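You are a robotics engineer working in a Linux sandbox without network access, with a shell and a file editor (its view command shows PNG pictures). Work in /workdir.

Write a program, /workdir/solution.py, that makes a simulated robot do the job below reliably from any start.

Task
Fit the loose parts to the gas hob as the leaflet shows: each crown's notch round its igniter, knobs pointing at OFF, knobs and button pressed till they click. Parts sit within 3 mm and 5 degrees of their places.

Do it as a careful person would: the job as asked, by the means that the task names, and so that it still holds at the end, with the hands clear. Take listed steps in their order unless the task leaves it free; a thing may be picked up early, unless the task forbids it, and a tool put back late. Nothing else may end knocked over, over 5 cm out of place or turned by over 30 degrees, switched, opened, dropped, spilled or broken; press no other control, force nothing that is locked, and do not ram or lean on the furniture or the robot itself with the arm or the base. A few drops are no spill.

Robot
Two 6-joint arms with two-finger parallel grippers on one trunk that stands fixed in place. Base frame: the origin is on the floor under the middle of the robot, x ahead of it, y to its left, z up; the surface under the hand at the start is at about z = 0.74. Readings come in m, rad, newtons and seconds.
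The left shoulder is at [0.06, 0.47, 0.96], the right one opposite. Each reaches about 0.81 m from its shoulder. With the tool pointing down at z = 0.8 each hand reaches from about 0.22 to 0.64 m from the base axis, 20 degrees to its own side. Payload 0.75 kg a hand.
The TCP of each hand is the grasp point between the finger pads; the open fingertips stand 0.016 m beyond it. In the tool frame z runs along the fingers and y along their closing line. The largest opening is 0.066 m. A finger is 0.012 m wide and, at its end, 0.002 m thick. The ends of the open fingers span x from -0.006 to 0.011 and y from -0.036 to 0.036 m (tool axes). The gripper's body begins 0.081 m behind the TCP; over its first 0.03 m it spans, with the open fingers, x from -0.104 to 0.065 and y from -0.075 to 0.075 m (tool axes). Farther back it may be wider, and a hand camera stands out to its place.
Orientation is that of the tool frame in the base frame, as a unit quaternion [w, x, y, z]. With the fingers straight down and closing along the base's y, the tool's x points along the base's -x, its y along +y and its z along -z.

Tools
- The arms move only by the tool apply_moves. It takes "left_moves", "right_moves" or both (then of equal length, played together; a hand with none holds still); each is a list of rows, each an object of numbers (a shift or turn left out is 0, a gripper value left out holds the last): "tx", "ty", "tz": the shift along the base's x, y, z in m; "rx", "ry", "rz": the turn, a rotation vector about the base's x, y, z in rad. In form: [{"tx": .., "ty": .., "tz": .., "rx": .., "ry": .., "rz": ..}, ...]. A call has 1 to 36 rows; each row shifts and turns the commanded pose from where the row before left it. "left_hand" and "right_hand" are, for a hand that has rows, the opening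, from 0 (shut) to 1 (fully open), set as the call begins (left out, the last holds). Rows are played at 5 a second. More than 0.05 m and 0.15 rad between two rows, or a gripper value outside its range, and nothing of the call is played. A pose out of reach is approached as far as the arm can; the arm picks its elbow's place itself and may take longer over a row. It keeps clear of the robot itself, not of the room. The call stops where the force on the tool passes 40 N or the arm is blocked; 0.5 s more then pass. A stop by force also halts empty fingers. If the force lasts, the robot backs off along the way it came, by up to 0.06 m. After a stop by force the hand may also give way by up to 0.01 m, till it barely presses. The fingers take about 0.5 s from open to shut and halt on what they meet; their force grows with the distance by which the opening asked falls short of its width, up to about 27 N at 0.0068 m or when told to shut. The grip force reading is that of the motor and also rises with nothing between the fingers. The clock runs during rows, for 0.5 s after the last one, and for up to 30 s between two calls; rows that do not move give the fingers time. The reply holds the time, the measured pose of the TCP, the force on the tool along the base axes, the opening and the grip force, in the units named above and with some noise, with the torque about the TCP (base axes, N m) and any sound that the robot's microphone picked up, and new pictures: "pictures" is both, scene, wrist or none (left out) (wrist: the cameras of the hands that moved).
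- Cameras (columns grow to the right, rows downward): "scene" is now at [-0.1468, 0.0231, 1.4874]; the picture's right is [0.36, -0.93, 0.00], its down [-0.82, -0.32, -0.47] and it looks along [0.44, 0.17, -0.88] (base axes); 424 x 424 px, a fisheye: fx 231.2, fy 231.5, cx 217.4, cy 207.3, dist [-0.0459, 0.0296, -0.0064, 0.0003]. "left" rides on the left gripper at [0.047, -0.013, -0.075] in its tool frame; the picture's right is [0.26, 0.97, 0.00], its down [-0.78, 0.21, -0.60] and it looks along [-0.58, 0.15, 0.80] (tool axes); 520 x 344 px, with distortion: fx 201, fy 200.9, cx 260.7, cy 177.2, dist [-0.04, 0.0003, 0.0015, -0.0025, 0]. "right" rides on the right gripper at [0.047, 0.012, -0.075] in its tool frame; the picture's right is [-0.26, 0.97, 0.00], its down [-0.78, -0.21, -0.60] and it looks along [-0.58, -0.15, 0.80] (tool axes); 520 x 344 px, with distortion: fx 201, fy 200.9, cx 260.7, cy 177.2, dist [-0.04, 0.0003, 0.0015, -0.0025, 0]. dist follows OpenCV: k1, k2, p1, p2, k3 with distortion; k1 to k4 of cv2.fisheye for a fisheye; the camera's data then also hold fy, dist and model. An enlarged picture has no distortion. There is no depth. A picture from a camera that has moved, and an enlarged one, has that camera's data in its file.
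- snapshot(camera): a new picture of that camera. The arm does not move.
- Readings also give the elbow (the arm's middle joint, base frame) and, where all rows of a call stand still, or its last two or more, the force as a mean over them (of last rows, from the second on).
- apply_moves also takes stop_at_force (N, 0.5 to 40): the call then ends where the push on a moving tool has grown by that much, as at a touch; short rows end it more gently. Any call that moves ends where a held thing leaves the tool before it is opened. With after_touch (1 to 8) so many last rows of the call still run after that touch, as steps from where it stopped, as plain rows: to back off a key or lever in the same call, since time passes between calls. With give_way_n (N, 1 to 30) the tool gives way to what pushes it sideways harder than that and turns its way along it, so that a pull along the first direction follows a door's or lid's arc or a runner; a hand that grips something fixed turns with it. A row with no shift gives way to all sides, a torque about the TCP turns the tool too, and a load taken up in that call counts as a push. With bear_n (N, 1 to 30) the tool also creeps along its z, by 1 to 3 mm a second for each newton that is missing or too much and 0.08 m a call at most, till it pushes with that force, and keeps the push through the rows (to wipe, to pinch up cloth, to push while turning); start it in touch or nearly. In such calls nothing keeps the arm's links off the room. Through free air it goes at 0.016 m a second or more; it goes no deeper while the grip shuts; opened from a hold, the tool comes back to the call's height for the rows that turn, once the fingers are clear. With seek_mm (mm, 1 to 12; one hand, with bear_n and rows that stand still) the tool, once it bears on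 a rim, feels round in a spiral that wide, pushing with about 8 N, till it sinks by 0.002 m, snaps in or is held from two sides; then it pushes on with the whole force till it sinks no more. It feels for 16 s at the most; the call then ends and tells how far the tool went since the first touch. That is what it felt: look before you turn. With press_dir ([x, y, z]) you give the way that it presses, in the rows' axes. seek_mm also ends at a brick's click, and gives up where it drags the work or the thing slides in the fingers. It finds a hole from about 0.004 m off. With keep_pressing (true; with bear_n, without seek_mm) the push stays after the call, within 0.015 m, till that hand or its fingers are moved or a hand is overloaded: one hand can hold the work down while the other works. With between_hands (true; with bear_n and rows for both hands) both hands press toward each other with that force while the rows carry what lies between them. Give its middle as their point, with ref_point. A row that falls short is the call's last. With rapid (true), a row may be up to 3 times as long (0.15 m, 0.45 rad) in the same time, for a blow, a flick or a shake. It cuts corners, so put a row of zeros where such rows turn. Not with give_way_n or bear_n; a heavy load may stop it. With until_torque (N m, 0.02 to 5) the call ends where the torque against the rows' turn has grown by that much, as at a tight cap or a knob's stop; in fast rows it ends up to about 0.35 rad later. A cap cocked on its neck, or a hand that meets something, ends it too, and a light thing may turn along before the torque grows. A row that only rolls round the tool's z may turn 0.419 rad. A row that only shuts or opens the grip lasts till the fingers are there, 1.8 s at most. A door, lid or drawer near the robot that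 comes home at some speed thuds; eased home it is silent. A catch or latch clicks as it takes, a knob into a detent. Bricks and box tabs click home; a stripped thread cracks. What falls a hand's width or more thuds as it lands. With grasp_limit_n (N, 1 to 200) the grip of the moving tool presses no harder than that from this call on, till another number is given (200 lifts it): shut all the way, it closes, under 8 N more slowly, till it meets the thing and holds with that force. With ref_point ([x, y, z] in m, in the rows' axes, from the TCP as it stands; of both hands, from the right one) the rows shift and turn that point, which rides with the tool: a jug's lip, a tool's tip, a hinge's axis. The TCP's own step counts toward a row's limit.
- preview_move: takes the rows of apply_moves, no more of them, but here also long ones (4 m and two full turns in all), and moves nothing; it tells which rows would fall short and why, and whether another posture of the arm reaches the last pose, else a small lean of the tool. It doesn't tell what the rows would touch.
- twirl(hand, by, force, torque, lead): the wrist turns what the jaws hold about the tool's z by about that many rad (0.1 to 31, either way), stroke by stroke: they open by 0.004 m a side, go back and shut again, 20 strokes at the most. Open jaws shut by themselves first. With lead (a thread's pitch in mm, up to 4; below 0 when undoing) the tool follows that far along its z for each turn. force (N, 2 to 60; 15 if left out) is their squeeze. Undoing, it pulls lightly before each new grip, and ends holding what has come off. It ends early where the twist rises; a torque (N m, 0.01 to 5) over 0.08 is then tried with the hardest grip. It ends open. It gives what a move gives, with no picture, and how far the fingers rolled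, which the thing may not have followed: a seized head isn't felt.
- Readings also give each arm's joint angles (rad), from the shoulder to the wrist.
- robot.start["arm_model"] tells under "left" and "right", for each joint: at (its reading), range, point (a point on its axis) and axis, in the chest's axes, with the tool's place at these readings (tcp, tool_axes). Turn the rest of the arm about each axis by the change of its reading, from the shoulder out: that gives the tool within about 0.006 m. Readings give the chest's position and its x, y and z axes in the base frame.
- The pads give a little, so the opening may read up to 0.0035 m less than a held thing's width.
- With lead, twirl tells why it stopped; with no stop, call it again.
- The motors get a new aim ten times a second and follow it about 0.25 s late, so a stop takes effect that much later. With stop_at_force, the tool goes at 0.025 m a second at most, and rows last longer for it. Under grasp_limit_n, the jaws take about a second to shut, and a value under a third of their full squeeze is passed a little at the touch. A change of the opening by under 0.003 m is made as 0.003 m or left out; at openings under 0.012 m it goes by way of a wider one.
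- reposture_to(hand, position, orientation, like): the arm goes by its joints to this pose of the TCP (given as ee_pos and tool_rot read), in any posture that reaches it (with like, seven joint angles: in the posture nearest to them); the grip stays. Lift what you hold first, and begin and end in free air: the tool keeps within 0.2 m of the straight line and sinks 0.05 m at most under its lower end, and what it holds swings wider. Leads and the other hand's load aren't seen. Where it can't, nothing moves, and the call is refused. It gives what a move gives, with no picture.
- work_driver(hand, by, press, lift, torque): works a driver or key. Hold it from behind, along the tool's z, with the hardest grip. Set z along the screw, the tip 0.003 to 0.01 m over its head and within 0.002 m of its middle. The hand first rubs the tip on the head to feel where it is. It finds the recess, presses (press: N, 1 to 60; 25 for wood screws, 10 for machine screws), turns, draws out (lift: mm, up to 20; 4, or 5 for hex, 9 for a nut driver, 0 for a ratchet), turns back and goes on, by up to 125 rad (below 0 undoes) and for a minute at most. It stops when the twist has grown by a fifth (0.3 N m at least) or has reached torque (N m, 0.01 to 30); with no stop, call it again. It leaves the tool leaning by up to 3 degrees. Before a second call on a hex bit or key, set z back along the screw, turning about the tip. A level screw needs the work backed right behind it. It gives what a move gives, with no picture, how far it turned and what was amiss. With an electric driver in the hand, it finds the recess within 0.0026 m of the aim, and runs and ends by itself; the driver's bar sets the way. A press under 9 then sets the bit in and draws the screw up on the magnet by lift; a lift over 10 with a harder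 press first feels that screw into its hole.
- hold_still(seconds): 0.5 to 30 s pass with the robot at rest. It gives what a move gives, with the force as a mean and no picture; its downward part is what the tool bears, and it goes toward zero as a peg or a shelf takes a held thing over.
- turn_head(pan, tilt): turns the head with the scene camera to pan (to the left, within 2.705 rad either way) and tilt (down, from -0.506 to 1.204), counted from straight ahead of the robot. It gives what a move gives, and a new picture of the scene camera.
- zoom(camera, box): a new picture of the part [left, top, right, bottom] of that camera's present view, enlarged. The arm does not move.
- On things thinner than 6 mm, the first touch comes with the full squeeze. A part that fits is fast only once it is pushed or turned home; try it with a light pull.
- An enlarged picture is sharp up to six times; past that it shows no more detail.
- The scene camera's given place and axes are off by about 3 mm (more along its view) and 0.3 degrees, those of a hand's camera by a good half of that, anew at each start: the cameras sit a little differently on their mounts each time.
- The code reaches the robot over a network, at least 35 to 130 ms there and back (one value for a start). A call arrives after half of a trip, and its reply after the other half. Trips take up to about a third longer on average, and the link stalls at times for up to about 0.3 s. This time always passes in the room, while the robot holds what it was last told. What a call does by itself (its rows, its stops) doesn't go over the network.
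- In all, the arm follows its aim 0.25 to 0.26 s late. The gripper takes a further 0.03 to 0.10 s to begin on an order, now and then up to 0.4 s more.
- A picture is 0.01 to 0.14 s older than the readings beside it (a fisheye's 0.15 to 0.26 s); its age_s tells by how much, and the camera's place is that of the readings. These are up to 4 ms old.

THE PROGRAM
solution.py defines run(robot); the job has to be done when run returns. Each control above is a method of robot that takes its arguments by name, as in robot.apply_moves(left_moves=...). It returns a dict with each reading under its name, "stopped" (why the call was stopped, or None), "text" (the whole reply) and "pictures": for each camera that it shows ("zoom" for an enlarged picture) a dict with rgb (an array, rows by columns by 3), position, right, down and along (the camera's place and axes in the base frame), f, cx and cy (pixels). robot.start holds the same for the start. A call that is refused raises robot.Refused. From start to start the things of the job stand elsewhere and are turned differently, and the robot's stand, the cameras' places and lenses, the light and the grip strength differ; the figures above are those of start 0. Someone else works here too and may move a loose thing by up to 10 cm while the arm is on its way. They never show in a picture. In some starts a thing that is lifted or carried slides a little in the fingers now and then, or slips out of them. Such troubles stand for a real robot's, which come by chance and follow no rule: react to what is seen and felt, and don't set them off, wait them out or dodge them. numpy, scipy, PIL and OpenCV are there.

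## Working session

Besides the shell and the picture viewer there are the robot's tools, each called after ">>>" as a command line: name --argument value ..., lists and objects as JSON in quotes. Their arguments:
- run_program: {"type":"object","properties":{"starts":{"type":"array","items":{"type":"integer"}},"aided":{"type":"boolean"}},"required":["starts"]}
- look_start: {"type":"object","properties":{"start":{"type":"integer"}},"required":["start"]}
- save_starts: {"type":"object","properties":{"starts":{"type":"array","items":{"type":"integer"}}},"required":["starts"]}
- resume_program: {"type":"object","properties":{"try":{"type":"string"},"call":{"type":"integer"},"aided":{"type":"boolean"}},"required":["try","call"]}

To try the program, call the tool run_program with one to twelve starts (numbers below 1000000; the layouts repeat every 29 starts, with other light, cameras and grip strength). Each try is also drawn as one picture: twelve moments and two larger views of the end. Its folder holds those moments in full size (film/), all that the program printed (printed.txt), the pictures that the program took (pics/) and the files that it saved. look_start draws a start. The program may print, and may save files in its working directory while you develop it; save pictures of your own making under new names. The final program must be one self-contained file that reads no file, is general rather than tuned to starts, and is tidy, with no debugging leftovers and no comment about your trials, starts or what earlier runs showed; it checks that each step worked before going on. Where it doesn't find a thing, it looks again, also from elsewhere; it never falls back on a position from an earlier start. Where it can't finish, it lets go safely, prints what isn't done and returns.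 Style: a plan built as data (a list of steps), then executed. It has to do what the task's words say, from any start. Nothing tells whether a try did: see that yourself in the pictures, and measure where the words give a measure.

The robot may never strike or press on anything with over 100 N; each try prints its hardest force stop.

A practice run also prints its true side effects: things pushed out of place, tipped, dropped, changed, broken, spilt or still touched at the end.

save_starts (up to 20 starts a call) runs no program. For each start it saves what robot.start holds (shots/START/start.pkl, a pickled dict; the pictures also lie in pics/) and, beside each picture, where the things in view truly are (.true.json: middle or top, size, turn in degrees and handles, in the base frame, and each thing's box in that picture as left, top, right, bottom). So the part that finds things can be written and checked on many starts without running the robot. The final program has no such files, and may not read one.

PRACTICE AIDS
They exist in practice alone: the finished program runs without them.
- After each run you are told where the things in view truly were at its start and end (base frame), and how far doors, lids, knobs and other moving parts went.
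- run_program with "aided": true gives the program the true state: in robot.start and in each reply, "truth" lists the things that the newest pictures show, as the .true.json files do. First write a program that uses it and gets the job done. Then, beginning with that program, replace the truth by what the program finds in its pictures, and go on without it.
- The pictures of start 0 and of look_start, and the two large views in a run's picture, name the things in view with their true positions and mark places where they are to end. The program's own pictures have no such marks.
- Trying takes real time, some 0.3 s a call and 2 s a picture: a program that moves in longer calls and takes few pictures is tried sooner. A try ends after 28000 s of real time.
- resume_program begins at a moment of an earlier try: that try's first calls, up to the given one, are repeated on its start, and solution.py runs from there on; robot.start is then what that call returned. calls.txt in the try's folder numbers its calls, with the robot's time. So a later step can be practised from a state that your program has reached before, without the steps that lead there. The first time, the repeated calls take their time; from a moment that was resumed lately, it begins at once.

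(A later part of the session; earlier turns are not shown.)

```bash
cd /workdir; cat src/h_arm.py src/i_room.py
```

```text
# ------------------------------------------------------------------- arms

ROW_KEYS = ("tx", "ty", "tz", "rx", "ry", "rz")
# What the readings may miss: each joint's zero, the arm's place, and a rest that changes with posture.
LASTING_ERRORS = np.r_[np.array([1.2, 0.5, 0.7, 3.5, 3.0, 3.5]) * DEG, mm(10, 10, 10)]
PASSING_ERRORS = np.r_[mm(0.7, 0.7, 0.7), np.full(3, 0.3 * DEG)]
STIFFNESS = np.array([43.0, 265.0, 227.0, 10.0, 37.0, 10.0])      # of the joints, in N m per rad


class Link:
    """The robot, with its newest readings and the sounds that have not been attended to."""

    def __init__(self, robot):
        self.robot = robot
        self.readings = robot.start
        self.sounds = []

    def call(self, name, **arguments):
        try:
            reply = getattr(self.robot, name)(**arguments)
        except self.robot.Refused as refusal:
            raise Trouble(f"{name} was refused: {refusal}") from refusal
        if "left_ee_pos" in reply:
            self.readings = reply
        self.sounds += re.findall("snap|pop", str(reply.get("heard")))
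        return reply

    def picture(self, camera, box=None):
        if box is None:
            return Picture(self.call("snapshot", camera=camera)["pictures"][camera])
        return Picture(self.call("zoom", camera=camera, box=box)["pictures"]["zoom"])


class Arm:
    """An arm that is moved by true poses; its camera teaches it the errors of its readings."""

    def __init__(self, link, name):
        self.link, self.name = link, name
        start = link.robot.start
        self.kinematics = Kinematics(start["arm_model"][name], np.array(start["chest position"]))
        self.errors = np.zeros(15)
        self.covariance = np.diag(np.square(np.r_[LASTING_ERRORS, PASSING_ERRORS]))
        self.slack = np.zeros(6)
        self.seen_from = self.reading
        self.lens = Picture(start["pictures"][name])
        self.told_mount = inverse(self.reading) @ self.lens.camera
        self.mount, self.mount_matched = self.told_mount, 0.5
        self.fit_mount(self.lens)

    @property
    def reading(self):
        w, x, y, z = self.link.readings[f"{self.name}_tool_rot"]
        return pose(self.link.readings[f"{self.name}_ee_pos"], Rotation.from_quat([x, y, z, w]).as_matrix())

    @property
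    def joints(self):
        return self.kinematics.solve(self.reading)[0]

    @property
    def opening(self):
        return self.link.readings[f"{self.name}_grip_width"]

    @property
    def force(self):
        return np.array(self.link.readings[f"{self.name}_ft_force"])

    @property
    def tool(self):
        return self._true(self.reading, self.errors)[0]

    def _true(self, reading, errors):
        """The true pose that goes with a reading, and how it depends on the errors."""
        tool, jacobian = self.kinematics.forward(self.kinematics.solve(reading)[0] + errors[:6])
        return nudged(shifted(tool, errors[6:9]), errors[9:]), np.c_[jacobian, np.eye(6)[:, :3], np.eye(6)]

    def joints_for(self, tools):
        """The joint readings at these true poses, and the reach that is left there."""
        tools = np.array(tools)
        tools[..., :3, 3] -= self.errors[6:9] + self.errors[9:12]
        tools[..., :3, :3] = turn(-self.errors[12:]) @ tools[..., :3, :3]
        joints, reach = self.kinematics.solve(tools)
        return joints - self.errors[:6], reach

    # Seeing

    def fit_mount(self, picture):
        """Finds where the camera sits on the hand by how the fingers show in its picture."""
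        fit = fit_shape([picture], finger_shape(self.opening), inverse(self.told_mount),
                        spread(2.5 * MM, 0.25 * DEG), keep=12)
        if fit.matched > self.mount_matched:
            self.mount, self.mount_matched = inverse(fit.place), fit.matched

    def look(self, points=None):
        """A picture, enlarged on the points if there are any, whose camera stands where it is believed to be."""
        self.lens.camera = self.tool @ self.mount
        picture = self.link.picture(self.name, None if points is None else self.lens.frame(points, 6))
        picture.reading = picture.camera @ inverse(self.told_mount)
        moved = gap(self.seen_from, picture.reading)
        kept = np.r_[np.ones(9), np.full(6, np.exp(-0.02 - norm(moved[:3]) / 0.2 - norm(moved[3:])))]
        self.errors *= kept
        self.covariance *= np.outer(kept, kept)
        self.covariance[9:, 9:] += np.diag((1 - kept[9:] ** 2) * PASSING_ERRORS ** 2)
        self.seen_from = picture.reading
        picture.camera = self._true(picture.reading, self.errors)[0] @ self.mount
        picture.cover(finger_blocks(self.opening), inverse(self.mount))
        return picture

    def _view(self, reading, errors, place):
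        """A place of the room in the camera's frame, and how that depends on the errors."""
        tool, jacobian = self._true(reading, errors)
        camera = tool @ self.mount
        axes = both_axes(camera[:3, :3].T)
        return inverse(camera) @ place, -axes @ lever(place[:3, 3] - tool[:3, 3]) @ jacobian, axes

    def expect(self, picture, place, doubt):
        """Where a thing should stand in the camera's frame, and the covariance of that."""
        expected, jacobian, axes = self._view(picture.reading, self.errors, place)
        return expected, jacobian @ self.covariance @ jacobian.T + axes @ doubt @ axes.T

    def learn(self, pictures, place, doubt, fit):
        """Corrects the errors by a fit that began from expect(); gives the thing's place in the room."""
        reading, errors = pictures[0].reading, self.errors
        for _ in range(3):
            expected, jacobian, axes = self._view(reading, errors, place)
            total = jacobian @ self.covariance @ jacobian.T + axes @ doubt @ axes.T
            gain = self.covariance @ jacobian.T @ np.linalg.inv(total)
            errors = self.errors + gain @ (gap(expected, fit.place) + jacobian @ (errors - self.errors))
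        self.errors = errors
        self.covariance = self.covariance - gain @ (total - fit.covariance) @ gain.T
        camera = self._true(reading, errors)[0] @ self.mount
        for picture in pictures:
            picture.camera = camera
        return camera @ fit.place

    # Moving

    def _play(self, path, rest=0, opening=None, **options):
        """Plays a path of poses as read, which begins at the present one."""
        rows = []
        for start, end in zip(path, path[1:]):
            twist = gap(start, end)
            count = int(max(norm(twist[:3]) / 0.04, norm(twist[3:]) / 0.14)) + 1
            rows += [dict(zip(ROW_KEYS, map(float, twist / count)))] * count
        rows += [{"tx": 0.0}] * rest
        if opening is not None:
            options[f"{self.name}_hand"] = float(np.clip(opening / WIDEST, 0, 1))
        for first in range(0, len(rows), 36):
            reply = self.link.call("apply_moves", **{f"{self.name}_moves": rows[first:first + 36]}, **options)
            if reply["stopped"]:
                self.slack = np.zeros(6)
                if "left the tool" in reply["stopped"]:
                    raise Trouble("the part slipped out of the fingers")
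                break
        return reply

    def _band(self):
        """How far each joint's command can change before friction lets the joint follow."""
        wrist = carry(self.reading, [0, 0, -self.kinematics.hand]) - self.kinematics.shoulder
        return np.array([0.003, 0.026 * norm(wrist[:2]), 0.004, 0.001, 0.001, 0.001])

    def follow(self, tools, touching=False, **options):
        """Moves through these true poses, taking up the slack of the joints' friction.

        After a move that ends in touch, the next one begins by easing the push.
        """
        before, band = self.joints, self._band()
        goals = self.joints_for(tools)[0]
        slack, last, aims = np.clip(self.slack, -band, band), before, [before + self.slack]
        for k, goal in enumerate(goals):
            slack = np.where(np.abs(goal - last) > 0.0015, np.sign(goal - last) * band, slack)
            aims += [last + slack] * (k == 0) + [goal + slack]
            last = goal
        reply = self._play([self.kinematics.forward(aim)[0] for aim in aims], **options)
        moved = self.joints - before
        self.slack = slack + last - self.joints
        if not touching:
            self.slack = np.where((np.abs(moved) > 0.0025) & (len(goals) == 1),
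                                  np.sign(moved) * band, np.clip(self.slack, -band, band))
        if reply["stopped"]:
            self.slack = np.zeros(6)
        return reply

    def line(self, tool, step=0.03, **options):
        """Moves straight to a true pose."""
        start = self.tool
        twist = gap(start, tool)
        count = int(max(norm(twist[:3]) / step, norm(twist[3:]) / 0.12)) + 1
        return self.follow([nudged(start, twist * (k + 1) / count) for k in range(count)], **options)

    def settle(self, tool, aside=0.7 * MM, upright=1.5 * MM, tries=6):
        """Repeats a move till the hand is there; tells whether it is."""
        for attempt in range(tries + 1):
            miss = gap(self.tool, tool)
            if norm(miss[:2]) < aside and abs(miss[2]) < upright and norm(miss[3:]) < 10 * aside:
                return True
            if attempt < tries:
                self.line(tool)
        return False

    def steer(self, point, target, **options):
        """Brings a point of the tool to a near target: up or down by the arm, aside by the wrist, which sticks less."""
        tool = self.tool
        wrist = carry(tool, [0, 0, -self.kinematics.hand])
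        swing = turn(np.cross(UP, target - carry(tool, point)) / (carry(tool, point) - wrist)[2])
        tool = pose(wrist - swing @ wrist, swing) @ tool
        return self.line(shifted(tool, target - carry(tool, point)), step=6 * MM, **options)

    def trim(self, point, target, aside, tries=4):
        """Steers a point of the tool till it is right above or below the target."""
        for _ in range(tries):
            present = carry(self.tool, point)
            if norm((target - present)[:2]) < aside:
                return
            self.steer(point, np.r_[target[:2], present[2]])

    def lower(self, point, target):
        """Takes a point of the tool down to a target by short steps, till it sticks; gives the height that is left."""
        left = carry(self.tool, point)[2] - target[2]
        for _ in range(10):
            before = left
            self.steer(point, target + max(before - 4 * MM, -2 * MM) * UP, touching=True)
            left = carry(self.tool, point)[2] - target[2]
            if left < 1 * MM or before - left < 0.7 * MM:
                break
        return left

    def feel_for_hole(self):
        self._play([self.reading], rest=3, bear_n=8, seek_mm=3, press_dir=[0, 0, -1])
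        self._play([self.reading], rest=10, bear_n=1, press_dir=[0, 0, -1])
        self.slack = np.zeros(6)

    def push(self, point, force):
        """Presses a point of the tool straight down with about this force; the next move eases it again."""
        before = self.joints
        tool, jacobian = self.kinematics.forward(before)
        wound = -force * (lever(tool[:3, :3] @ point) @ jacobian)[2] / STIFFNESS
        wound += np.sign(wound) * np.minimum(self._band(), np.abs(wound))
        aims = np.linspace(before + self.slack, before + wound, 6)
        reply = self._play([self.kinematics.forward(aim)[0] for aim in aims], rest=2)
        self.slack = np.zeros(6) if reply["stopped"] else before + wound - self.joints
        return reply

    def arc(self, start, end):
        """True poses from start to end, with the wrist swinging round the shoulder."""
        ends = []
        for tool in (start, end):
            wrist = carry(tool, [0, 0, -self.kinematics.hand]) - self.kinematics.shoulder
            waist, yaw = np.arctan2(wrist[1], wrist[0]), heading(tool[:3, :3] @ DOWN)
            swing = turn_of(about_z(-yaw) @ tool[:3, :3] @ DOWN)
            ends.append(np.r_[norm(wrist[:2]), waist, tool[2, 3], wrap(yaw - waist), swing])
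        change = ends[1] - ends[0]
        travel = norm(change[:3] * [1, max(ends[0][0], ends[1][0]), 1]) + 0.2 * norm(change[4:])
        count = int(max(travel / 0.032, (abs(change[1] + change[3]) + norm(change[4:])) / 0.12)) + 1
        tools = []
        for share in np.linspace(0, 1, count + 1)[1:]:
            radius, waist, height, yaw, *swing = ends[0] + share * change
            rotation = about_z(waist + yaw) @ turn(swing) @ DOWN
            position = (self.kinematics.shoulder + about_z(waist)[:, 0] * radius
                        + rotation[:, 2] * self.kinematics.hand)
            tools.append(pose([*position[:2], height], rotation))
        return np.array(tools)

    def grip(self, opening):
        return self._play([self.reading], rest=3, opening=opening)


# --------------------------------------------------------------- the room

STAND_FRONT, STAND_TOP = 0.185, 0.83      # the plate that the arms stand on
LEAFLET_HALF, LEAFLET_RUN, LEAFLET_HEIGHT = mm(210, 150, 265)
MAP_CORNER, MAP_CELLS, CELL = np.array([-0.1, -1.0]), (600, 1200), 2 * MM
# Grades of clearance: sideways and upward.
SIDE_ROOM, HEAD_ROOM = mm(2, 5, 10, 20), mm(1, 3, 7, 14)


def find_leaflet(picture, hob):
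    """The middle of the foot of the card that leans behind the hob, or None."""
    corners = np.array([[x, side * LEAFLET_HALF, z] for x, side, z in
                        [(0, 1, 0), (LEAFLET_RUN, 1, LEAFLET_HEIGHT), (LEAFLET_RUN, -1, LEAFLET_HEIGHT), (0, -1, 0)]])
    shape = Shape()
    for start, end in zip(corners, np.roll(corners, -1, axis=0)):
        shape.line(start, end, unit((start + end) / 2 - corners.mean(axis=0)), step=8 * MM)
    behind = hob @ pose([HOB_HALF[0] + 0.07, 0, -HOB_HEIGHT])
    doubt = np.diag(np.square(np.r_[mm(30, 80, 1), 0.2 * DEG, 0.2 * DEG, 5 * DEG]))
    fit = fit_shape([picture], shape, *picture.expect(behind, doubt), keep=16)
    return upright(picture.camera @ fit.place, TABLE) if fit.matched > 0.55 else None


@dataclass
class Room:
    hob: np.ndarray
    leaflet: np.ndarray
    parts: list = field(default_factory=list)

    def floor(self, point):
        """The height of the table or of the hob's plate under a point."""
        inside = np.all(np.abs(carry(inverse(self.hob), point)[..., :2]) < HOB_HALF, axis=-1)
        return TABLE + HOB_HEIGHT * inside

    def stands(self, place):
        """Whether a part at this place stands flat on the table or on the bare plate."""
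        off_seats = norm(carry(inverse(self.hob), place[:3, 3])[:2] - np.array(hob_posts())[:, :2]).min() > 12 * MM
        return off_seats and lean(place) < 4 * DEG and abs(place[2, 3] - self.floor(place[:3, 3])) < 4.5 * MM

    def is_taken(self, part):
        """Whether a known part lies where this one seems to be; a fitted part may carry one of another sort."""
        return any(norm(part.place[:2, 3] - other.place[:2, 3]) < 0.7 * (part.kind.radius + other.kind.radius)
                   for other in self.parts if self.stands(other.place) or type(other.kind) is type(part.kind))


class Terrain:
    """The heights of everything that a hand has to keep clear of."""

    def __init__(self, room, without=None):
        heights = np.full(MAP_CELLS, TABLE, np.float32)
        corners = np.c_[HOB_HALF * [[1, 1], [-1, 1], [-1, -1], [1, -1]], np.zeros(4)]
        cv2.fillConvexPoly(heights, np.int32(self.cells(carry(room.hob, corners))[:, ::-1]), room.hob[2, 3])
        posts = [(room.hob, post) for post in hob_posts()]
        posts += [(p.place, post) for p in room.parts if p is not without for post in p.kind.posts]
        tops = [(carry(place, [x, y, height]) + radius * np.sin(lean(place)) * UP, radius)
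                for place, (x, y, radius, height) in posts]
        for top, radius in sorted(tops, key=lambda item: item[0][2]):
            cv2.circle(heights, tuple(int(c) for c in self.cells(top)[::-1]), round(radius / CELL), top[2], -1)
        x, y = (MAP_CORNER[k] + CELL * np.arange(MAP_CELLS[k]) for k in (0, 1))
        plane = carry(inverse(room.leaflet), np.stack(np.broadcast_arrays(x[:, None], y, TABLE), axis=-1))
        ramp = np.clip((plane[..., 0] + 6 * MM) / LEAFLET_RUN, 0, 1.05) * LEAFLET_HEIGHT
        heights = np.maximum(heights, np.float32(TABLE + ramp * (np.abs(plane[..., 1]) < LEAFLET_HALF + 6 * MM)))
        heights[x < STAND_FRONT] = STAND_TOP
        sizes = 2 * np.rint(SIDE_ROOM / CELL).astype(int) + 1
        self.heights = np.array([cv2.dilate(heights, cv2.getStructuringElement(cv2.MORPH_ELLIPSE, (n, n))) + up
                                 for n, up in zip(sizes, HEAD_ROOM)])

    @staticmethod
    def cells(points):
        return np.clip(np.rint((points[..., :2] - MAP_CORNER) / CELL).astype(int), 0, np.array(MAP_CELLS) - 1)

    def depths(self, places, points, grades):
        """How deep points, carried by each of the places, lie in the clearance of these grades."""
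        points = points @ np.swapaxes(places[..., :3, :3], -1, -2) + places[..., None, :3, 3]
        cells = self.cells(points)
        return self.heights[grades, cells[..., 0], cells[..., 1]] - points[..., 2]


# --------------------------------------------------------- choosing grasps

RELAY_COST, HIGHEST_COST = 1.5, 30
SAG_MARGIN = np.array([0, 0.1, 0, 0, 0, 0])   # the arm's weight takes the shoulder right up to its limit
SIGHT = unit(np.array([-0.3, 0.0, 1.0]))      # a line of sight past the fingers, in the tool's axes


@dataclass
class Leg:
    """One pick and place: the arm, its grasp in the part's frame, and where the part goes."""
    arm: Arm
    part: Part
    grasp: np.ndarray
    goal: np.ndarray
    final: bool
    cost: float


def posture_costs(arm, tools):
    """How awkward these tool poses are for an arm; infinite where it can't take them."""
    joints, reach = arm.joints_for(tools.reshape(-1, 4, 4))
    limits = arm.kinematics.limits
    spare = (np.minimum(joints - limits[:, 0], limits[:, 1] - joints) + SAG_MARGIN).min(axis=1)
    spare = np.minimum(spare, joints[:, 4] - 0.15)
    cost = 4 * np.exp(-np.maximum(reach, 0) / 0.02) + np.exp(-np.maximum(spare, 0) / 0.2)
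    cost += 0.1 * joints[:, 3] ** 2 + 0.02 * joints[:, 5] ** 2
    return np.where((reach > 0.004) & (spare > 0.12), cost, np.inf).reshape(tools.shape[:-2])


def hand_costs(arm, tools, terrain, opening):
    """The cost of working at these tool poses: the posture, the slant and the want of room."""
    raised = tools.copy()
    raised[..., 2, 3] += 0.035
    cost = np.maximum(posture_costs(arm, tools), posture_costs(arm, raised) - 0.5) + 2 * (1 - tools[..., 2, 2] ** 2)
    within = np.isfinite(cost)
    points, grades = hand_points(opening)
    tight = terrain.depths(tools[within], points, grades).max(axis=-1)
    crowded = np.clip(terrain.depths(tools[within], points, grades + 1) / 0.01, 0, 1).sum(axis=-1)
    cost[within] += np.where(tight > 0, 6 + tight / MM, 0) + 0.06 * crowded
    return cost


def grasp_costs(arm, kind, place, terrain, opening):
    """The cost of each of a kind's grasps on a part at this place."""
    off_centre = norm((kind.grasps @ np.r_[PAD, 1])[..., :2])
    return hand_costs(arm, place @ kind.grasps, terrain, opening) + (off_centre / 0.05) ** 6


def free_spots(room, kind, terrain, near):
    """Free places on the table or on the plate, those first that lie nearest to all of the points."""
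    x, y = np.meshgrid(np.arange(kind.radius - 0.2, 0.14, 0.02), np.arange(-0.58, 0.59, 0.02))
    spots = carry(room.hob, np.c_[x.ravel(), y.ravel(), np.zeros(x.size)])
    spots[:, 2] = room.floor(spots)
    footprint = np.vstack([drum(radius, 0, 0) for radius in np.linspace(0, kind.radius / MM + 4, 5)])
    places = np.array([pose(spot) for spot in spots])
    free = terrain.depths(places, footprint, 2).max(axis=-1) < HEAD_ROOM[2] + 2 * MM
    free &= np.all(room.floor(spots[:, None] + 1.3 * footprint) == spots[:, 2:], axis=1)
    return places[free][np.argsort(norm(spots[free][:, None] - near).max(axis=1))]


def choose_leg(arms, room, part, seat, misses=(), direct=True):
    """The first leg of the cheapest way to the seat, straight there or by way of a free spot.

    Misses are the arms and tool poses with which the part wasn't got.
    """
    kind, terrain = part.kind, Terrain(room, without=part)
    turns, any_turn = kind.turns(), kind.period < 2 * np.pi
    picks, seats, legs = {}, {}, []
    for arm in arms:
        picks[arm] = grasp_costs(arm, kind, part.place, terrain, kind.approach)
        for tool in [tool for other, tool in misses if other is arm and norm(gap(tool, part.place)[:3]) < 0.08]:
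            picks[arm] += np.exp(2 * (np.sum((part.place @ kind.grasps * tool)[..., :3, :3], axis=(2, 3)) - 3))
        cost = 2 * grasp_costs(arm, kind, seat, terrain, kind.release)
        seats[arm] = np.broadcast_to(cost.min(axis=0), cost.shape) if any_turn else cost
        total = picks[arm] + seats[arm] + (0 if direct else np.inf)
        k, tilt = np.unravel_index(np.argmin(total), total.shape)
        goal = turned(seat, turns[np.argmin(cost[:, tilt])] - turns[k] if any_turn else 0.0)
        legs.append(Leg(arm, part, kind.grasps[k, tilt], goal, True, total[k, tilt]))
    if min(leg.cost for leg in legs) > RELAY_COST + 0.5:
        sums = (np.arange(len(turns))[:, None] + np.arange(len(turns))) % len(turns)
        shared = free_spots(room, kind, terrain, [arm.kinematics.shoulder for arm in arms])[:40]
        for place in [*shared, *free_spots(room, kind, terrain, [part.place[:3, 3], seat[:3, 3]])[:40:4]]:
            there = {arm: grasp_costs(arm, kind, place, terrain, kind.approach)[sums] for arm in arms}
            onward = np.min([(there[arm] + seats[arm]).min(axis=(1, 2)) for arm in arms], axis=0)
            for arm in arms:
                total = there[arm] + picks[arm] + onward[:, None, None] + RELAY_COST
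                i, k, tilt = np.unravel_index(np.argmin(total), total.shape)
                legs.append(Leg(arm, part, kind.grasps[k, tilt], turned(place, turns[i]), False, total[i, k, tilt]))
    return min(legs, key=lambda leg: leg.cost)


def choose_grasp(arms, room, part, places, opening):
    """The arm and the grasp that do best at all of these places of a part."""
    terrain = Terrain(room, without=part)
    costs = np.array([sum(grasp_costs(arm, part.kind, place, terrain, opening) for place in places) for arm in arms])
    which, k, tilt = np.unravel_index(np.argmin(costs), costs.shape)
    return Leg(arms[which], part, part.kind.grasps[k, tilt], places[-1], True, costs.min())


def viewpoints(arm, terrain, point, distance, slant):
    """Costs and tool poses from which the camera sees a point from this far, each from a new side.

    The best one looks down on it, and by the slant ahead.
    """
    rotations = np.array([tool_rotation(yaw, tilt) for yaw in np.arange(24) * 15 * DEG for tilt in TILTS])
    sights = rotations @ SIGHT
    eyes = point - distance * sights
    tools = np.array([pose(eye - rotation @ arm.mount[:3, 3], rotation) for eye, rotation in zip(eyes, rotations)])
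    cost = posture_costs(arm, tools) + 0.1 * np.abs(arm.joints_for(tools)[0][:, 5])
    cost += 1.5 * np.arccos(np.clip(sights @ about_y(-slant) @ -UP, -1, 1))
    cost[terrain.depths(tools, hand_points(WIDEST)[0], 3).max(axis=-1) > -0.01] = np.inf
    views = []
    while len(views) < 3 and np.isfinite(cost.min()):
        best = np.argmin(cost)
        views.append((cost[best], tools[best]))
        cost[norm(rotations[:, :, 0] - rotations[best, :, 0]) < 0.9] = np.inf
    return views
```

```bash
cd /workdir; cat src/j_job.py; cat dev/hook.py dev/mk.sh dev/lib.py dev/vf.py
```

```text
# --------------------------------------------------------------- the plan

@dataclass(frozen=True, eq=False)
class Step:
    name: str
    kind: Kind
    seat: np.ndarray      # in the hob's frame
    depth: float          # how far above its seat the part begins to go in
    entry: float          # and from how far above it the part goes straight down


PLAN = [
    *(Step(f"{b.name} crown", CROWNS[b.size], pose(b.centre + mm(0, 0, 2.5), about_z(np.pi)), *mm(5, 21))
      for b in BURNERS),
    *(Step(f"{b.name} cap", CAPS[b.size], pose(b.centre + mm(0, 0, 20)), *mm(5.5, 14)) for b in BURNERS),
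    *(Step(f"{b.name} pan support", SUPPORT, pose(b.centre + mm(0, 0, 0), about_z(np.pi / 4)), *mm(3.5, 25))
      for b in BURNERS),
    *(Step(f"{name} knob", KNOB, pose(centre + mm(0, 0, 4)), *mm(12, 21)) for name, centre in SPINDLES.items()),
    Step("spark button", BUTTON, pose(SPARK_STEM + mm(0, 0, 4)), *mm(9, 18)),
]
KINDS = [SUPPORT, CROWNS["medium"], CROWNS["small"], KNOB, BUTTON, CAPS["medium"], CAPS["small"]]


# ---------------------------------------------------------------- the job

EXACT = np.zeros((6, 6))
LYING = spread(4 * MM, 0.7 * DEG, 10 * DEG, 0.8 * MM)     # the doubt about a part that has been seen before


class Trouble(Exception):
    """Something didn't go as planned; the step is begun again."""


def surroundings(place, radius, height):
    return carry(place, drum(radius / MM, 0, height / MM))


class Job:
    def __init__(self, robot):
        self.link = Link(robot)
        self.arms = [Arm(self.link, name) for name in ("left", "right")]
        self.room = None
        self.head = None          # the head's picture of the table, with the correction of its place
        self.out = list(self.arms)
        self.held = None          # the part in hand, and its place in the tool's frame

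    # Getting about

    def travel(self, arm, goal, opening=None):
        """Moves to a pose, as low over everything on the way as is safe."""
        for other in [other for other in self.out if other is not arm]:
            self.park(other)
        self.out = [arm]
        self.cross(arm, goal, opening)

    def cross(self, arm, goal, opening=None):
        points = hand_points(max(arm.opening, opening or 0))[0]
        part = None
        if self.held:
            part, grip = self.held
            points = np.vstack([points, carry(grip, np.vstack(part.kind.blocks))])
        tools = np.array([arm.tool, *arm.arc(arm.tool, goal)])
        if self.room:
            lift = Terrain(self.room, without=part).depths(tools, points, 3).max(axis=-1)
            needed = ndimage.maximum_filter1d(tools[:, 2, 3] + np.minimum(lift + 6 * MM, 0.1), 3)
            ridge = np.minimum(np.maximum.accumulate(needed), np.maximum.accumulate(needed[::-1])[::-1])
            tools[:, 2, 3] = np.maximum(tools[:, 2, 3], ridge)
        reply = arm.follow([*tools, goal], opening=opening)
        if reply["stopped"]:
            raise Trouble(f"the {arm.name} arm was stopped: {reply['stopped']}")

    def park(self, arm):
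        self.cross(arm, pose([0.27, arm.kinematics.shoulder[1], 1.08], DOWN))

    # Finding things

    def find_hob(self):
        for pan, tilt in ((0.35, 0.85), (0.6, 0.75), (0.0, 0.75), (0.35, 1.05)):
            picture = Picture(self.link.call("turn_head", pan=pan, tilt=tilt)["pictures"]["scene"])
            found = search(picture, HOB_SHAPE, 2 * MM, np.array([0.45, 0.2, TABLE + HOB_HEIGHT]), 0.35,
                           np.arange(-20, 21, 4) * DEG, 4 * MM)
            for _, place in found[:2]:
                box = frame_box(picture, picture.locate(carry(place, HOB_SHAPE.rows[:, :3])), 5)
                close = self.link.picture("scene", box)
                fit = fit_shape([close], HOB_SHAPE, inverse(close.camera) @ place, spread(6 * MM, DEG))
                if fit.matched > 0.4:
                    seen = close.camera @ fit.place
                    hob = upright(seen, TABLE + HOB_HEIGHT)
                    self.head = picture, hob @ inverse(seen)
                    picture.camera = hob @ inverse(seen) @ picture.camera
                    self.room = Room(hob, find_leaflet(picture, hob))
                    return
        raise Trouble("the hob is not to be seen")

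    def locate_hand(self, arm, pictures, keep=2):
        """Corrects the arm's readings by the hob, and the parts on it, as these pictures show them."""
        shape = HOB_SHAPE
        for part in self.room.parts:
            if self.held and part is self.held[0]:
                continue
            if part.place[2, 3] > TABLE + 0.02:
                for picture in pictures:
                    picture.cover(part.kind.blocks, inverse(picture.camera) @ part.place)
        fit = fit_shape(pictures, shape, *arm.expect(pictures[0], self.room.hob, EXACT), keep=keep)
        if fit.matched < 0.35 or fit.count < 40:
            return False
        arm.learn(pictures, self.room.hob, EXACT, fit)
        return True

    def calibrate(self, arm):
        """Learns the errors of an arm's readings from views of the hob, each lower than the last."""
        toward = self.room.hob[:2, 3] - arm.kinematics.shoulder[:2]
        yaw, radius = np.arctan2(toward[1], toward[0]), np.clip(norm(toward) - 0.15, 0.25, 0.52)
        good = 0
        for height, swing, tilt, farther in ((1.02, 0, 0, 0), (0.93, 0.6, 0, 0), (0.93, -0.3, 0.4, 0.08),
                                             (1.0, 0.3, 0.3, 0.04), (0.97, -0.5, 0, 0)):
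            spot_below = arm.kinematics.shoulder + about_z(yaw)[:, 0] * (radius + farther)
            self.travel(arm, pose([*spot_below[:2], height if good else 1.02], tool_rotation(yaw + swing, tilt)))
            good += self.locate_hand(arm, [arm.look()], keep=8)
            if good == 3:
                return
        if not good:
            raise Trouble(f"the {arm.name} camera doesn't find the hob")

    def missing(self):
        return [kind for kind in KINDS
                if sum(part.kind is kind for part in self.room.parts) < sum(step.kind is kind for step in PLAN)]

    def scan(self, picture, centre, reach):
        """Adds to the room the missing parts that a picture shows round centre."""
        corners = centre + reach * np.array([[0, 0, 0], [1, 1, 0], [1, -1, 0], [-1, 1, 0], [-1, -1, 0]])
        for kind in self.missing():
            for floor in np.unique(self.room.floor(corners)):
                for place, turn_known in spot(picture, kind, np.r_[centre[:2], floor], reach, self.room.taken()):
                    if self.room.floor(place[:3, 3]) == floor:
                        self.room.parts.append(Part(kind, place, turn_known))

    def survey_by_head(self):
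        picture, correction = self.head
        for y, x in itertools.product((-0.36, -0.58, 0.36, 0.58), (-0.1, 0.04, 0.18)):
            centre = np.r_[self.room.hob[:2, 3] + [x, y], TABLE]
            box = frame_box(picture, picture.locate(centre + box_corners(0.14)), 0)
            if box and self.missing():
                close = self.link.picture("scene", box)
                close.camera = correction @ close.camera
                self.scan(close, centre, 0.14)

    def survey_by_hands(self, done):
        """Looks over the table with the hands' cameras till done() says that enough has been found."""
        rows = (0.4, 0.58, -0.33, -0.48, -0.63) if SUPPORT in self.missing() else (-0.33, -0.48, -0.63, 0.4, 0.58)
        for side, y, x in itertools.product(range(2), (*rows, -0.12, 0.12), (-0.12, 0.04, 0.19)):
            if done():
                return
            centre = carry(self.room.hob, [x, y, 0])
            centre[2] = self.room.floor(centre)
            if self.view(centre, 0.25, side):
                self.scan(self.out[0].look(centre + box_corners(0.13)), centre, 0.14)

    def view(self, point, distance, side=0, arms=None):
        """Brings a hand's camera to one of the best places for seeing a point; gives the arm."""
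        terrain = Terrain(self.room)
        views = [(cost + 0.3 * (arm not in self.out), arm, tool)
                 for arm in arms or self.arms for cost, tool in viewpoints(arm, terrain, point, distance)]
        if side >= len(views):
            return None
        _, arm, tool = sorted(views, key=lambda view: view[0])[side]
        self.travel(arm, tool, WIDEST)
        return arm

    def measure(self, arm, part, keep=2):
        """Fits a loose part in a close picture; tells whether it lies about where it was."""
        kind = part.kind
        picture = arm.look(surroundings(part.place, kind.radius + 12 * MM, kind.height))
        expected, covariance = arm.expect(picture, part.place, LYING)
        fit, mark = fit_part(picture, kind, expected, covariance, keep)
        if not kind.looks_right(picture, fit, mark):
            return False
        place = turned(part.place, heading(inverse(expected) @ fit.place))
        place = upright(arm.learn([picture], place, LYING, fit), part.place[2, 3])
        if kind.period and mark < kind.clear_mark:
            place[:3, :3] = part.place[:3, :3]
        part.place, part.turn_known = place, part.turn_known or mark >= kind.clear_mark
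        return True

    def lose(self, part):
        """Forgets a part that isn't where it was, and looks for it round there."""
        self.room.parts.remove(part)
        for side in range(3):
            arm = self.view(part.place[:3, 3], 0.25, side)
            if arm and part.kind in self.missing():
                self.scan(arm.look(), part.place[:3, 3], 0.16)
            if part.kind not in self.missing():
                return

    # Handling

    def pick(self, leg):
        arm, part, kind = leg.arm, leg.part, leg.part.kind
        planned = part.place
        self.travel(arm, shifted(planned @ leg.grasp @ pose([0, 0, -0.05]), mm(0, 0, 15)), kind.approach)
        if not self.measure(arm, part):
            self.lose(part)
            raise Trouble(f"the {kind.name} isn't where it was")
        change = gap(planned, part.place)
        if norm(change[:3]) > 15 * MM or norm(change[3:]) > 12 * DEG:
            raise Trouble(f"the {kind.name} lies otherwise than planned for")
        clear = (kind.height - kind.hold + 16 * MM) * UP
        arm.settle(shifted(part.place @ leg.grasp, clear + mm(0, 0, 6)), 2 * MM, 4 * MM)
        if not self.measure(arm, part, keep=0):
            self.lose(part)
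            raise Trouble(f"the {kind.name} isn't where it was")
        tool = part.place @ leg.grasp
        hold = carry(tool, PAD)
        arm.settle(shifted(tool, clear), 2 * MM, 3 * MM)
        arm.steer(PAD, hold + clear - mm(0, 0, 5))
        arm.trim(PAD, hold, 0.6 * MM)
        for _ in range(3):
            arm.steer(PAD, hold)
            miss = hold - carry(arm.tool, PAD)
            if norm(miss[:2]) < 1.2 * MM and abs(miss[2]) < 1.3 * MM:
                break
        arm.grip(0)
        if abs(arm.opening + 1.8 * MM - kind.width) > 2.5 * MM:
            part.failures.append((arm, tool[:3, :3]))
            self.let_go(arm, kind.approach)
            raise Trouble(f"the fingers missed the {kind.name}")
        self.held = part, inverse(arm.tool) @ part.place
        arm.line(shifted(arm.tool, mm(0, 0, 25)))

    def let_go(self, arm, opening):
        arm.line(arm.tool)
        arm.grip(opening)
        self.held = None
        arm.line(shifted(arm.tool, mm(0, 0, 30)))

    def measure_held(self, arm, picture):
        """Finds where the part lies in the hand."""
        part, grip = self.held
        expected = inverse(arm.mount) @ grip
        for doubt, keep in ((spread(1.2 * MM, 2 * DEG), 0), (spread(4 * MM, 8 * DEG), 6)):
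            fit = fit_shape([picture], part.kind.shape, expected, doubt, keep)
            if fit.matched > 0.5 - 0.03 * keep:
                self.held = part, arm.mount @ fit.place
                return
        raise Trouble(f"the {part.kind.name} doesn't lie in the hand as it should")

    def aim(self, arm, goal):
        """The tool's pose that puts the part in hand on the goal."""
        part, grip = self.held
        if not part.kind.period:
            goal = turned(goal, heading(inverse(goal) @ arm.tool @ grip))
        return goal @ inverse(grip)

    def put(self, leg, step):
        arm, part, kind = leg.arm, leg.part, leg.part.kind
        entry = (step.entry if leg.final else 10 * MM) * UP
        self.travel(arm, shifted(leg.goal @ inverse(self.held[1]), entry + mm(0, 0, 18)))
        for _ in range(1 + leg.final):
            close = arm.look(surroundings(arm.tool @ self.held[1], kind.radius + 10 * MM, kind.height))
            self.measure_held(arm, close)
            if leg.final:
                pictures = [arm.look(), close]
                for picture in pictures:
                    picture.cover(kind.blocks, inverse(arm.mount) @ self.held[1])
                self.locate_hand(arm, pictures)
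            arm.settle(shifted(self.aim(arm, leg.goal), entry), 1.5 * MM, 2.5 * MM)
        foot, seat = self.held[1][:3, 3], leg.goal[:3, 3]
        if leg.final:
            self.insert(arm, step, foot, seat)
        else:
            arm.steer(foot, seat + mm(0, 0, 4))
            arm.steer(foot, seat - mm(0, 0, 1), touching=True)
        part.place = leg.goal
        self.let_go(arm, kind.release)

    def insert(self, arm, step, foot, seat):
        arm.steer(foot, seat + (step.depth + 3 * MM) * UP)
        arm.trim(foot, seat, 0.3 * MM)
        for _ in range(8):
            before = carry(arm.tool, foot)[2] - seat[2]
            arm.steer(foot, seat + max(before - 4 * MM, -2 * MM) * UP, touching=True)
            after = carry(arm.tool, foot)[2] - seat[2]
            if after < 1 * MM or before - after < 0.7 * MM:
                break
        if after > step.depth - 2 * MM:
            self.seek(arm, foot, seat)
        if step.kind.clicks:
            self.press(arm, foot, seat)

    def seek(self, arm, foot, seat):
        reply = arm._play([arm.reading], rest=3, bear_n=8, seek_mm=3, press_dir=[0, 0, -1])
        LOG("SEEK", md(carry(arm.tool, foot) - seat), arm.force.round(0), reply["text"][:300].replace("\n", " | "))
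        reply = arm._play([arm.reading], rest=10, bear_n=1, press_dir=[0, 0, -1])
        LOG("EASE", md(carry(arm.tool, foot) - seat), arm.force.round(0))
        arm.slack = np.zeros(6)

    def press(self, arm, foot, seat):
        for force in (8, 14, 20, 26, 32, 38):
            reply = arm.push(foot, force)
            LOG("push", force, md(carry(arm.tool, foot) - seat), arm.force.round(0), [k for k in reply if "ea" in k or "so" in k])
            if "snap" in reply["text"] or reply["stopped"]:
                break

    def check(self, arm, part, step):
        """Whether a picture shows the part on its seat."""
        kind = part.kind
        self.travel(arm, shifted(arm.tool @ pose([0, 0, -0.03]), mm(0, 0, 10)), WIDEST)
        pictures = [arm.look(), arm.look(surroundings(part.place, kind.radius + 15 * MM, kind.height))]
        doubt = spread(2 * MM, 3 * DEG, 4 * DEG, 3 * MM)
        fit = fit_shape(pictures[1:], kind.shape, *arm.expect(pictures[1], part.place, doubt), keep=2)
        for picture in pictures:
            picture.cover(kind.blocks, fit.place)
        self.locate_hand(arm, pictures)
        part.seen = pictures[0].camera @ fit.place
        return True

    # The whole job

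    def prepare(self):
        for arm in self.arms:
            self.park(arm)
        self.out = []
        self.find_hob()
        self.survey_by_head()
        for arm in self.arms[::-1]:
            self.calibrate(arm)
        self.survey_by_hands(lambda: not self.missing())

    def do(self, step):
        seat = self.room.hob @ step.seat
        for _ in range(5):
            try:
                parts = [part for part in self.room.parts if part.kind is step.kind and not part.step]
                if not parts:
                    return False
                leg = min((choose_leg(self.arms, self.room, part, seat) for part in parts), key=lambda leg: leg.cost)
                if not np.isfinite(leg.cost):
                    return False
                self.pick(leg)
                self.put(leg, step)
                if leg.final and self.check(leg.arm, leg.part, step):
                    leg.part.step = step
                    return True
            except Trouble as trouble:
                if self.held:
                    self.let_go(self.out[0], WIDEST)
        return False


def box_corners(half):
    return half * np.array([[1, 1, 0], [1, -1, 0], [-1, 1, 0], [-1, -1, 0]])


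def run(robot):
    job = Job(robot)
    job.prepare()
    for step in PLAN:
        if not job.do(step):
            print(f"Not done: {step.name}")
    for arm in job.arms:
        job.park(arm)

# ---- debug hooks (never part of the final program)
import pickle, time, functools, traceback
np.set_printoptions(precision=4, suppress=True, linewidth=200)
_log = open('log.txt', 'w'); _st = dict(n=0, calls=0, pic=0, t0=time.time(), job=None, depth=0)
def LOG(*a): print('%4d' % _st['calls'], ' ' * _st['depth'], *a, file=_log, flush=True)
def md(g): return '[' + ' '.join('%.1f' % v for v in np.asarray(g) * [1e3, 1e3, 1e3, 57.3, 57.3, 57.3][:len(g)]) + ']'
def _dump(p):
    d = {k: v for k, v in p.__dict__.items() if k not in ('rgb', '_blurred', 'hidden')}; d['hidden'] = np.packbits(p.hidden); return d
def _wrap(owner, name, after=None, before=None):
    f = getattr(owner, name) if not isinstance(owner, dict) else owner.get(name)
    if f is None: return
    def g(*a, **k):
        pre = before(*a, **k) if before else None
        _st['depth'] += 1
        try: r = f(*a, **k)
        finally: _st['depth'] -= 1
        if after: after(r, pre, *a, **k)
        return r
    if isinstance(owner, dict): owner[name] = g
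    else: setattr(owner, name, g)
def _call(r, pre, self, name, **k):
    _st['calls'] += 1
    if r.get('stopped'): LOG('STOPPED', name, r['stopped'])
    for line in r.get('text', '').split('\n'):
        if any(w in line.lower() for w in ('heard', 'short')): LOG('TEXT', line[:220])
    if 'truth' in r: _st['truth'] = r['truth']
_wrap(Link, 'call', _call)
def _pic(r, pre, self, camera, box=None):
    r.number = _st['calls']; r.name = camera if box is None else 'zoom'
_wrap(Link, 'picture', _pic)
_fits = open('fits.pkl', 'wb')
def _sname(shape):
    if shape is HOB_SHAPE: return 'hob'
    for k in KINDS:
        if shape is k.shape or shape is k.outline: return k.name
    return 'other'
def _rec(pics, shape, fit, e, c, note=''):
    if not hasattr(pics[0], 'number'): return
    pickle.dump(dict(pics=[_dump(p) for p in pics], shape=_sname(shape), rows=shape.rows if _sname(shape) == 'other' else None, solids=shape.solids, place=fit.place, e=e, c=c, matched=fit.matched, count=fit.count, note=note, call=_st['calls']), _fits); _fits.flush()
    R = np.kron(np.eye(2), pics[0].camera[:3, :3])
    LOG('fit', pics[0].number, _sname(shape), 'm%.2f n%.0f' % (fit.matched, fit.count), md(R @ gap(e, fit.place)), note)
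def _fs(r, pre, pics, shape, e, c, *a, **k):
    if not _st.get('inpart'): _rec(pics, shape, r, e, c)
_wrap(globals(), 'fit_shape', _fs)
def _fp0(*a, **k): _st['inpart'] = True
def _fp(r, pre, pic, kind, e, c, *a, **k):
    _st['inpart'] = False
    ok = kind.looks_right(pic, *r)
    if ok or not _st.get('inspot'): _rec([pic], kind.shape, r[0], e, c, 'mark %.2f %s' % (r[1], 'ok' if ok else 'NO'))
_wrap(globals(), 'fit_part', _fp, _fp0)
def _sp0(*a, **k): _st['inspot'] = True
def _sp(r, pre, pic, kind, *a, **k):
    _st['inspot'] = False
_wrap(globals(), 'spot', _sp, _sp0)
def _mv(r, pre, self, tool, *a, **k):
    LOG('settle' if isinstance(r, bool) else 'line', r if isinstance(r, bool) else '', md(gap(tool, self.tool)), 'F', self.force.round(0), 'n', _st['calls'] - pre) if (isinstance(r, bool) or not _st.get('insettle')) else None
    if isinstance(r, bool): _st['insettle'] = False
def _se0(*a, **k): _st['insettle'] = True; return _st['calls']
_wrap(Arm, 'settle', _mv, _se0); _wrap(Arm, 'line', _mv, lambda *a, **k: _st['calls'])
_wrap(Arm, 'grip', lambda r, pre, self, o, **k: LOG('grip %.1f -> %.1f' % (o * 1e3, self.opening * 1e3), md(gap(pre, self.tool))), lambda self, *a, **k: self.tool)
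def _rel(job, p): return md(np.r_[(inverse(job.room.hob) @ p)[:3, 3], turn_of(p[:3, :3])])
_wrap(Job, 'cross', lambda r, pre, self, arm, goal, *a, **k: LOG('cross', arm.name, goal[:3, 3].round(3), 'miss', md(gap(goal, arm.tool))))
def _leg(self, leg, *a):
    t = leg.part.place @ leg.grasp
    LOG('LEG', leg.arm.name, leg.part.kind.name, 'from', _rel(self, leg.part.place), 'to', _rel(self, leg.goal), 'final' if leg.final else 'relay', 'cost %.1f tilt %.0f' % (leg.cost, np.arcsin(-t[2, 0]) / DEG), 'q', leg.arm.joints_for(t)[0].round(2))
_wrap(Job, 'pick', None, _leg)
_wrap(Job, 'do', lambda r, pre, self, step: LOG('END', step.name, r, '%.0fs' % (time.time() - _st['t0'])), lambda self, step: LOG('STEP', step.name))
def _prep(r, pre, self):
    LOG('hob', self.room.hob[:3, 3], '%.2f' % (heading(self.room.hob) / DEG), 'leaflet', np.round(self.room.leaflet, 3), [a.errors[:9].round(3) for a in self.arms])
    for p in self.room.parts: LOG('part', p.kind.name, _rel(self, p.place), p.turn_known)
_wrap(Job, 'prepare', _prep)
def _in0(*a, **k): _st['insettle'] = True
def _steer(r, pre, self, point, target, **k):
    _st['insettle'] = False
    LOG('steer', md(carry(self.tool, point) - target), 'dz %.1f' % (1e3 * (target[2] - pre)), 'F', self.force.round(0))
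_wrap(Arm, 'steer', _steer, lambda self, point, *a, **k: (_in0(), carry(self.tool, point)[2])[1])
_wrap(Job, 'insert', lambda r, pre, self, arm, step, foot, seat, *a: LOG('INSERTED', r, md(carry(arm.tool, foot) - seat)))
_wrap(Job, 'check', lambda r, pre, self, arm, part, step, *a, **k: LOG('CHECK', step.name, r, md(gap(self.room.hob @ step.seat, getattr(part, 'seen', part.place)))))
_Tr = Trouble.__init__
def _tr(self, *a): _Tr(self, *a); LOG('TROUBLE', *a)
Trouble.__init__ = _tr
#!/bin/sh
# mk.sh            -> final solution.py ; mk.sh dbg [extra.py] -> with debug hooks
cd /workdir; cat src/[a-z]_*.py | python3 -c "import sys; open('solution.py','w').write(sys.stdin.read().rstrip()+'\n')"
if [ "$1" = dbg ]; then cat dev/hook.py $2 >> solution.py; fi
python3 -c "import ast; ast.parse(open('solution.py').read())"
import pickle,glob,sys,time,os
for f in sorted(glob.glob('/workdir/src/[a-z]_*.py')): exec(compile(open(f).read(),f,'exec'))
np.set_printoptions(precision=4,suppress=True,linewidth=170)
def load(f): return pickle.load(open(f,'rb'))
def quat(q): return Rotation.from_quat([q[1],q[2],q[3],q[0]]).as_matrix()
def readpose(r,h): return pose(r[h+'_ee_pos'],quat(r[h+'_tool_rot']))
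def draw(pic,items,scale=2,text=None):
    im=cv2.resize(np.ascontiguousarray(pic.rgb[:,:,::-1]),None,fx=scale,fy=scale,interpolation=cv2.INTER_CUBIC)
    im=(255*(im/255.)**0.7).astype(np.uint8)
    m=cv2.resize(pic.hidden.astype(np.uint8),None,fx=scale,fy=scale,interpolation=cv2.INTER_NEAREST)
    cv2.drawContours(im,cv2.findContours(m,cv2.RETR_LIST,cv2.CHAIN_APPROX_NONE)[0],-1,(255,0,255),1)
    for shape,place,col in items:
        rows=visible_edges(pic,shape,place)
        for u in pic.pixels(carry(place,rows[:,:3])):
            cv2.circle(im,tuple(np.rint(((u+.5)*scale-.5)*16).astype(int)),12,col,-1,cv2.LINE_AA,4)
    if text: cv2.putText(im,text,(3,14),0,.5,(0,255,255),1)
    return im
def grid(L,cols,f='/workdir/view/a.png'):
    h=max(i.shape[0] for i in L); w=max(i.shape[1] for i in L)
    L=[np.pad(i,((0,h-i.shape[0]),(0,w-i.shape[1]),(0,0))) for i in L]
    while len(L)%cols: L.append(L[0]*0)
    cv2.imwrite(f,np.vstack([np.hstack(L[i:i+cols]) for i in range(0,len(L),cols)]))
_mounts={}
def mount_of(run,h):
    if (run,h) not in _mounts:
        s=int(run.rstrip('/').split('start')[-1]); d=load(f'/workdir/shots/{s}/start.pkl'); P=Picture(d['pictures'][h]); e=inverse(P.camera)@readpose(d,h)
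        _mounts[run,h]=inverse(fit_shape([P],finger_shape(.066),e,spread(1.5*MM,.15*DEG)).place)
    return _mounts[run,h]
def handpic(run,n,h):
    p=load(f'/workdir/runs/{run}/{n}.pkl'); P=Picture(p); P.read=p['read']; P.tool=readpose(P.read,h); P.mount=mount_of(run,h)
    P.cover(finger_blocks(P.read[h+'_grip_width']),inverse(P.mount)); return P
def plot(series,w=330,h=230,title='',lines=True):
    im=np.full((h,w,3),255,np.uint8); A=np.vstack([np.c_[x,y] for x,y in series]); lo,hi=A.min(0),A.max(0); hi=np.maximum(hi,lo+1e-9)
    f=lambda p:(int(30+(p[0]-lo[0])/(hi[0]-lo[0])*(w-40)),int(h-18-(p[1]-lo[1])/(hi[1]-lo[1])*(h-36)))
    cv2.line(im,f((lo[0],0)),f((hi[0],0)),(200,200,200)); cv2.line(im,f((0,lo[1])),f((0,hi[1])),(200,200,200))
    for (x,y),c in zip(series,[(200,0,0),(0,0,220),(0,150,0),(150,0,150),(0,150,150),(0,0,0)]*5):
        P=[f(p) for p in zip(x,y)]
        for p in P: cv2.circle(im,p,2,c,-1)
        if lines:
            for a,b in zip(P,P[1:]): cv2.line(im,a,b,c)
    cv2.putText(im,'%s x[%.3g,%.3g] y[%.3g,%.3g]'%(title,lo[0],hi[0],lo[1],hi[1]),(2,12),0,.4,(0,0,0)); return im
def kept(f):
    D,k=load(f); L=[]
    for d in D:
        p=Picture.__new__(Picture); p.__dict__.update(d); L.append(p)
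    return L,k
def mmdeg(g): return (g*[1e3,1e3,1e3,57.3,57.3,57.3]).round(1)
"""vf.py run call[:k] ... -> view/a.png with the fits drawn (green fit, red expected)"""
exec(open('/workdir/dev/lib.py').read())
def records(run):
    f=open(f'/workdir/runs/{run}/fits.pkl','rb'); L=[]
    while True:
        try: L.append(pickle.load(f))
        except Exception: return L
import functools
@functools.cache
def files_of(run):
    calls=[l.split() for l in open(f'/workdir/runs/{run}/calls.txt')]
    N=[int(c[0]) for c in calls if c[3] in('zoom','snapshot','turn_head')]
    F=sorted((f for f in glob.glob(f'/workdir/runs/{run}/pics/*.png') if not os.path.basename(f).startswith('000')),key=lambda f:int(os.path.basename(f).split('_')[0]))
    return dict(zip(N,F))
def picture_of(run,d):
    p=Picture.__new__(Picture); p.__dict__.update(d); p._blurred={}
    p.rgb=cv2.imread(files_of(run)[d["number"]])[:,:,::-1].copy()
    p.hidden=np.unpackbits(d['hidden'])[:p.rgb.shape[0]*p.rgb.shape[1]].reshape(p.rgb.shape[:2])>0
    return p
def shape_of(r):
    if r['shape']=='hob': return HOB_SHAPE
    if r['shape']=='other':
        s=Shape(); s.rows=r['rows']; s.solids=r['solids']; return s
    return [k for k in KINDS if k.name==r['shape']][0].shape
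if __name__=='__main__':
    args=sys.argv[1:]; scale=1; cols=3; L=[]; run=None; raw=False
    for a in args:
        if a[0]=='x': scale=float(a[1:]); continue
        if a[0]=='c': cols=int(a[1:]); continue
        if a=='raw': raw=not raw; continue
        if 'start' in a: run=a; R=records(run); continue
        n,_,k=a.partition(':'); M=[r for r in R if r['pics'][0]['number']==int(n)]
        if not M:
            L.append(cv2.resize(cv2.imread(files_of(run)[int(n)]),None,fx=scale,fy=scale)); continue
        items=[M[int(k)]] if k else M
        p=picture_of(run,items[0]['pics'][0])
        L.append(draw(p,[] if raw else [(shape_of(r),r['place'],(0,255,0)) for r in items],scale,'%s %s m%.2f %s'%(n,items[-1]['shape'],items[-1]['matched'],items[-1]['note'])))
    grid(L,min(cols,len(L)))
```

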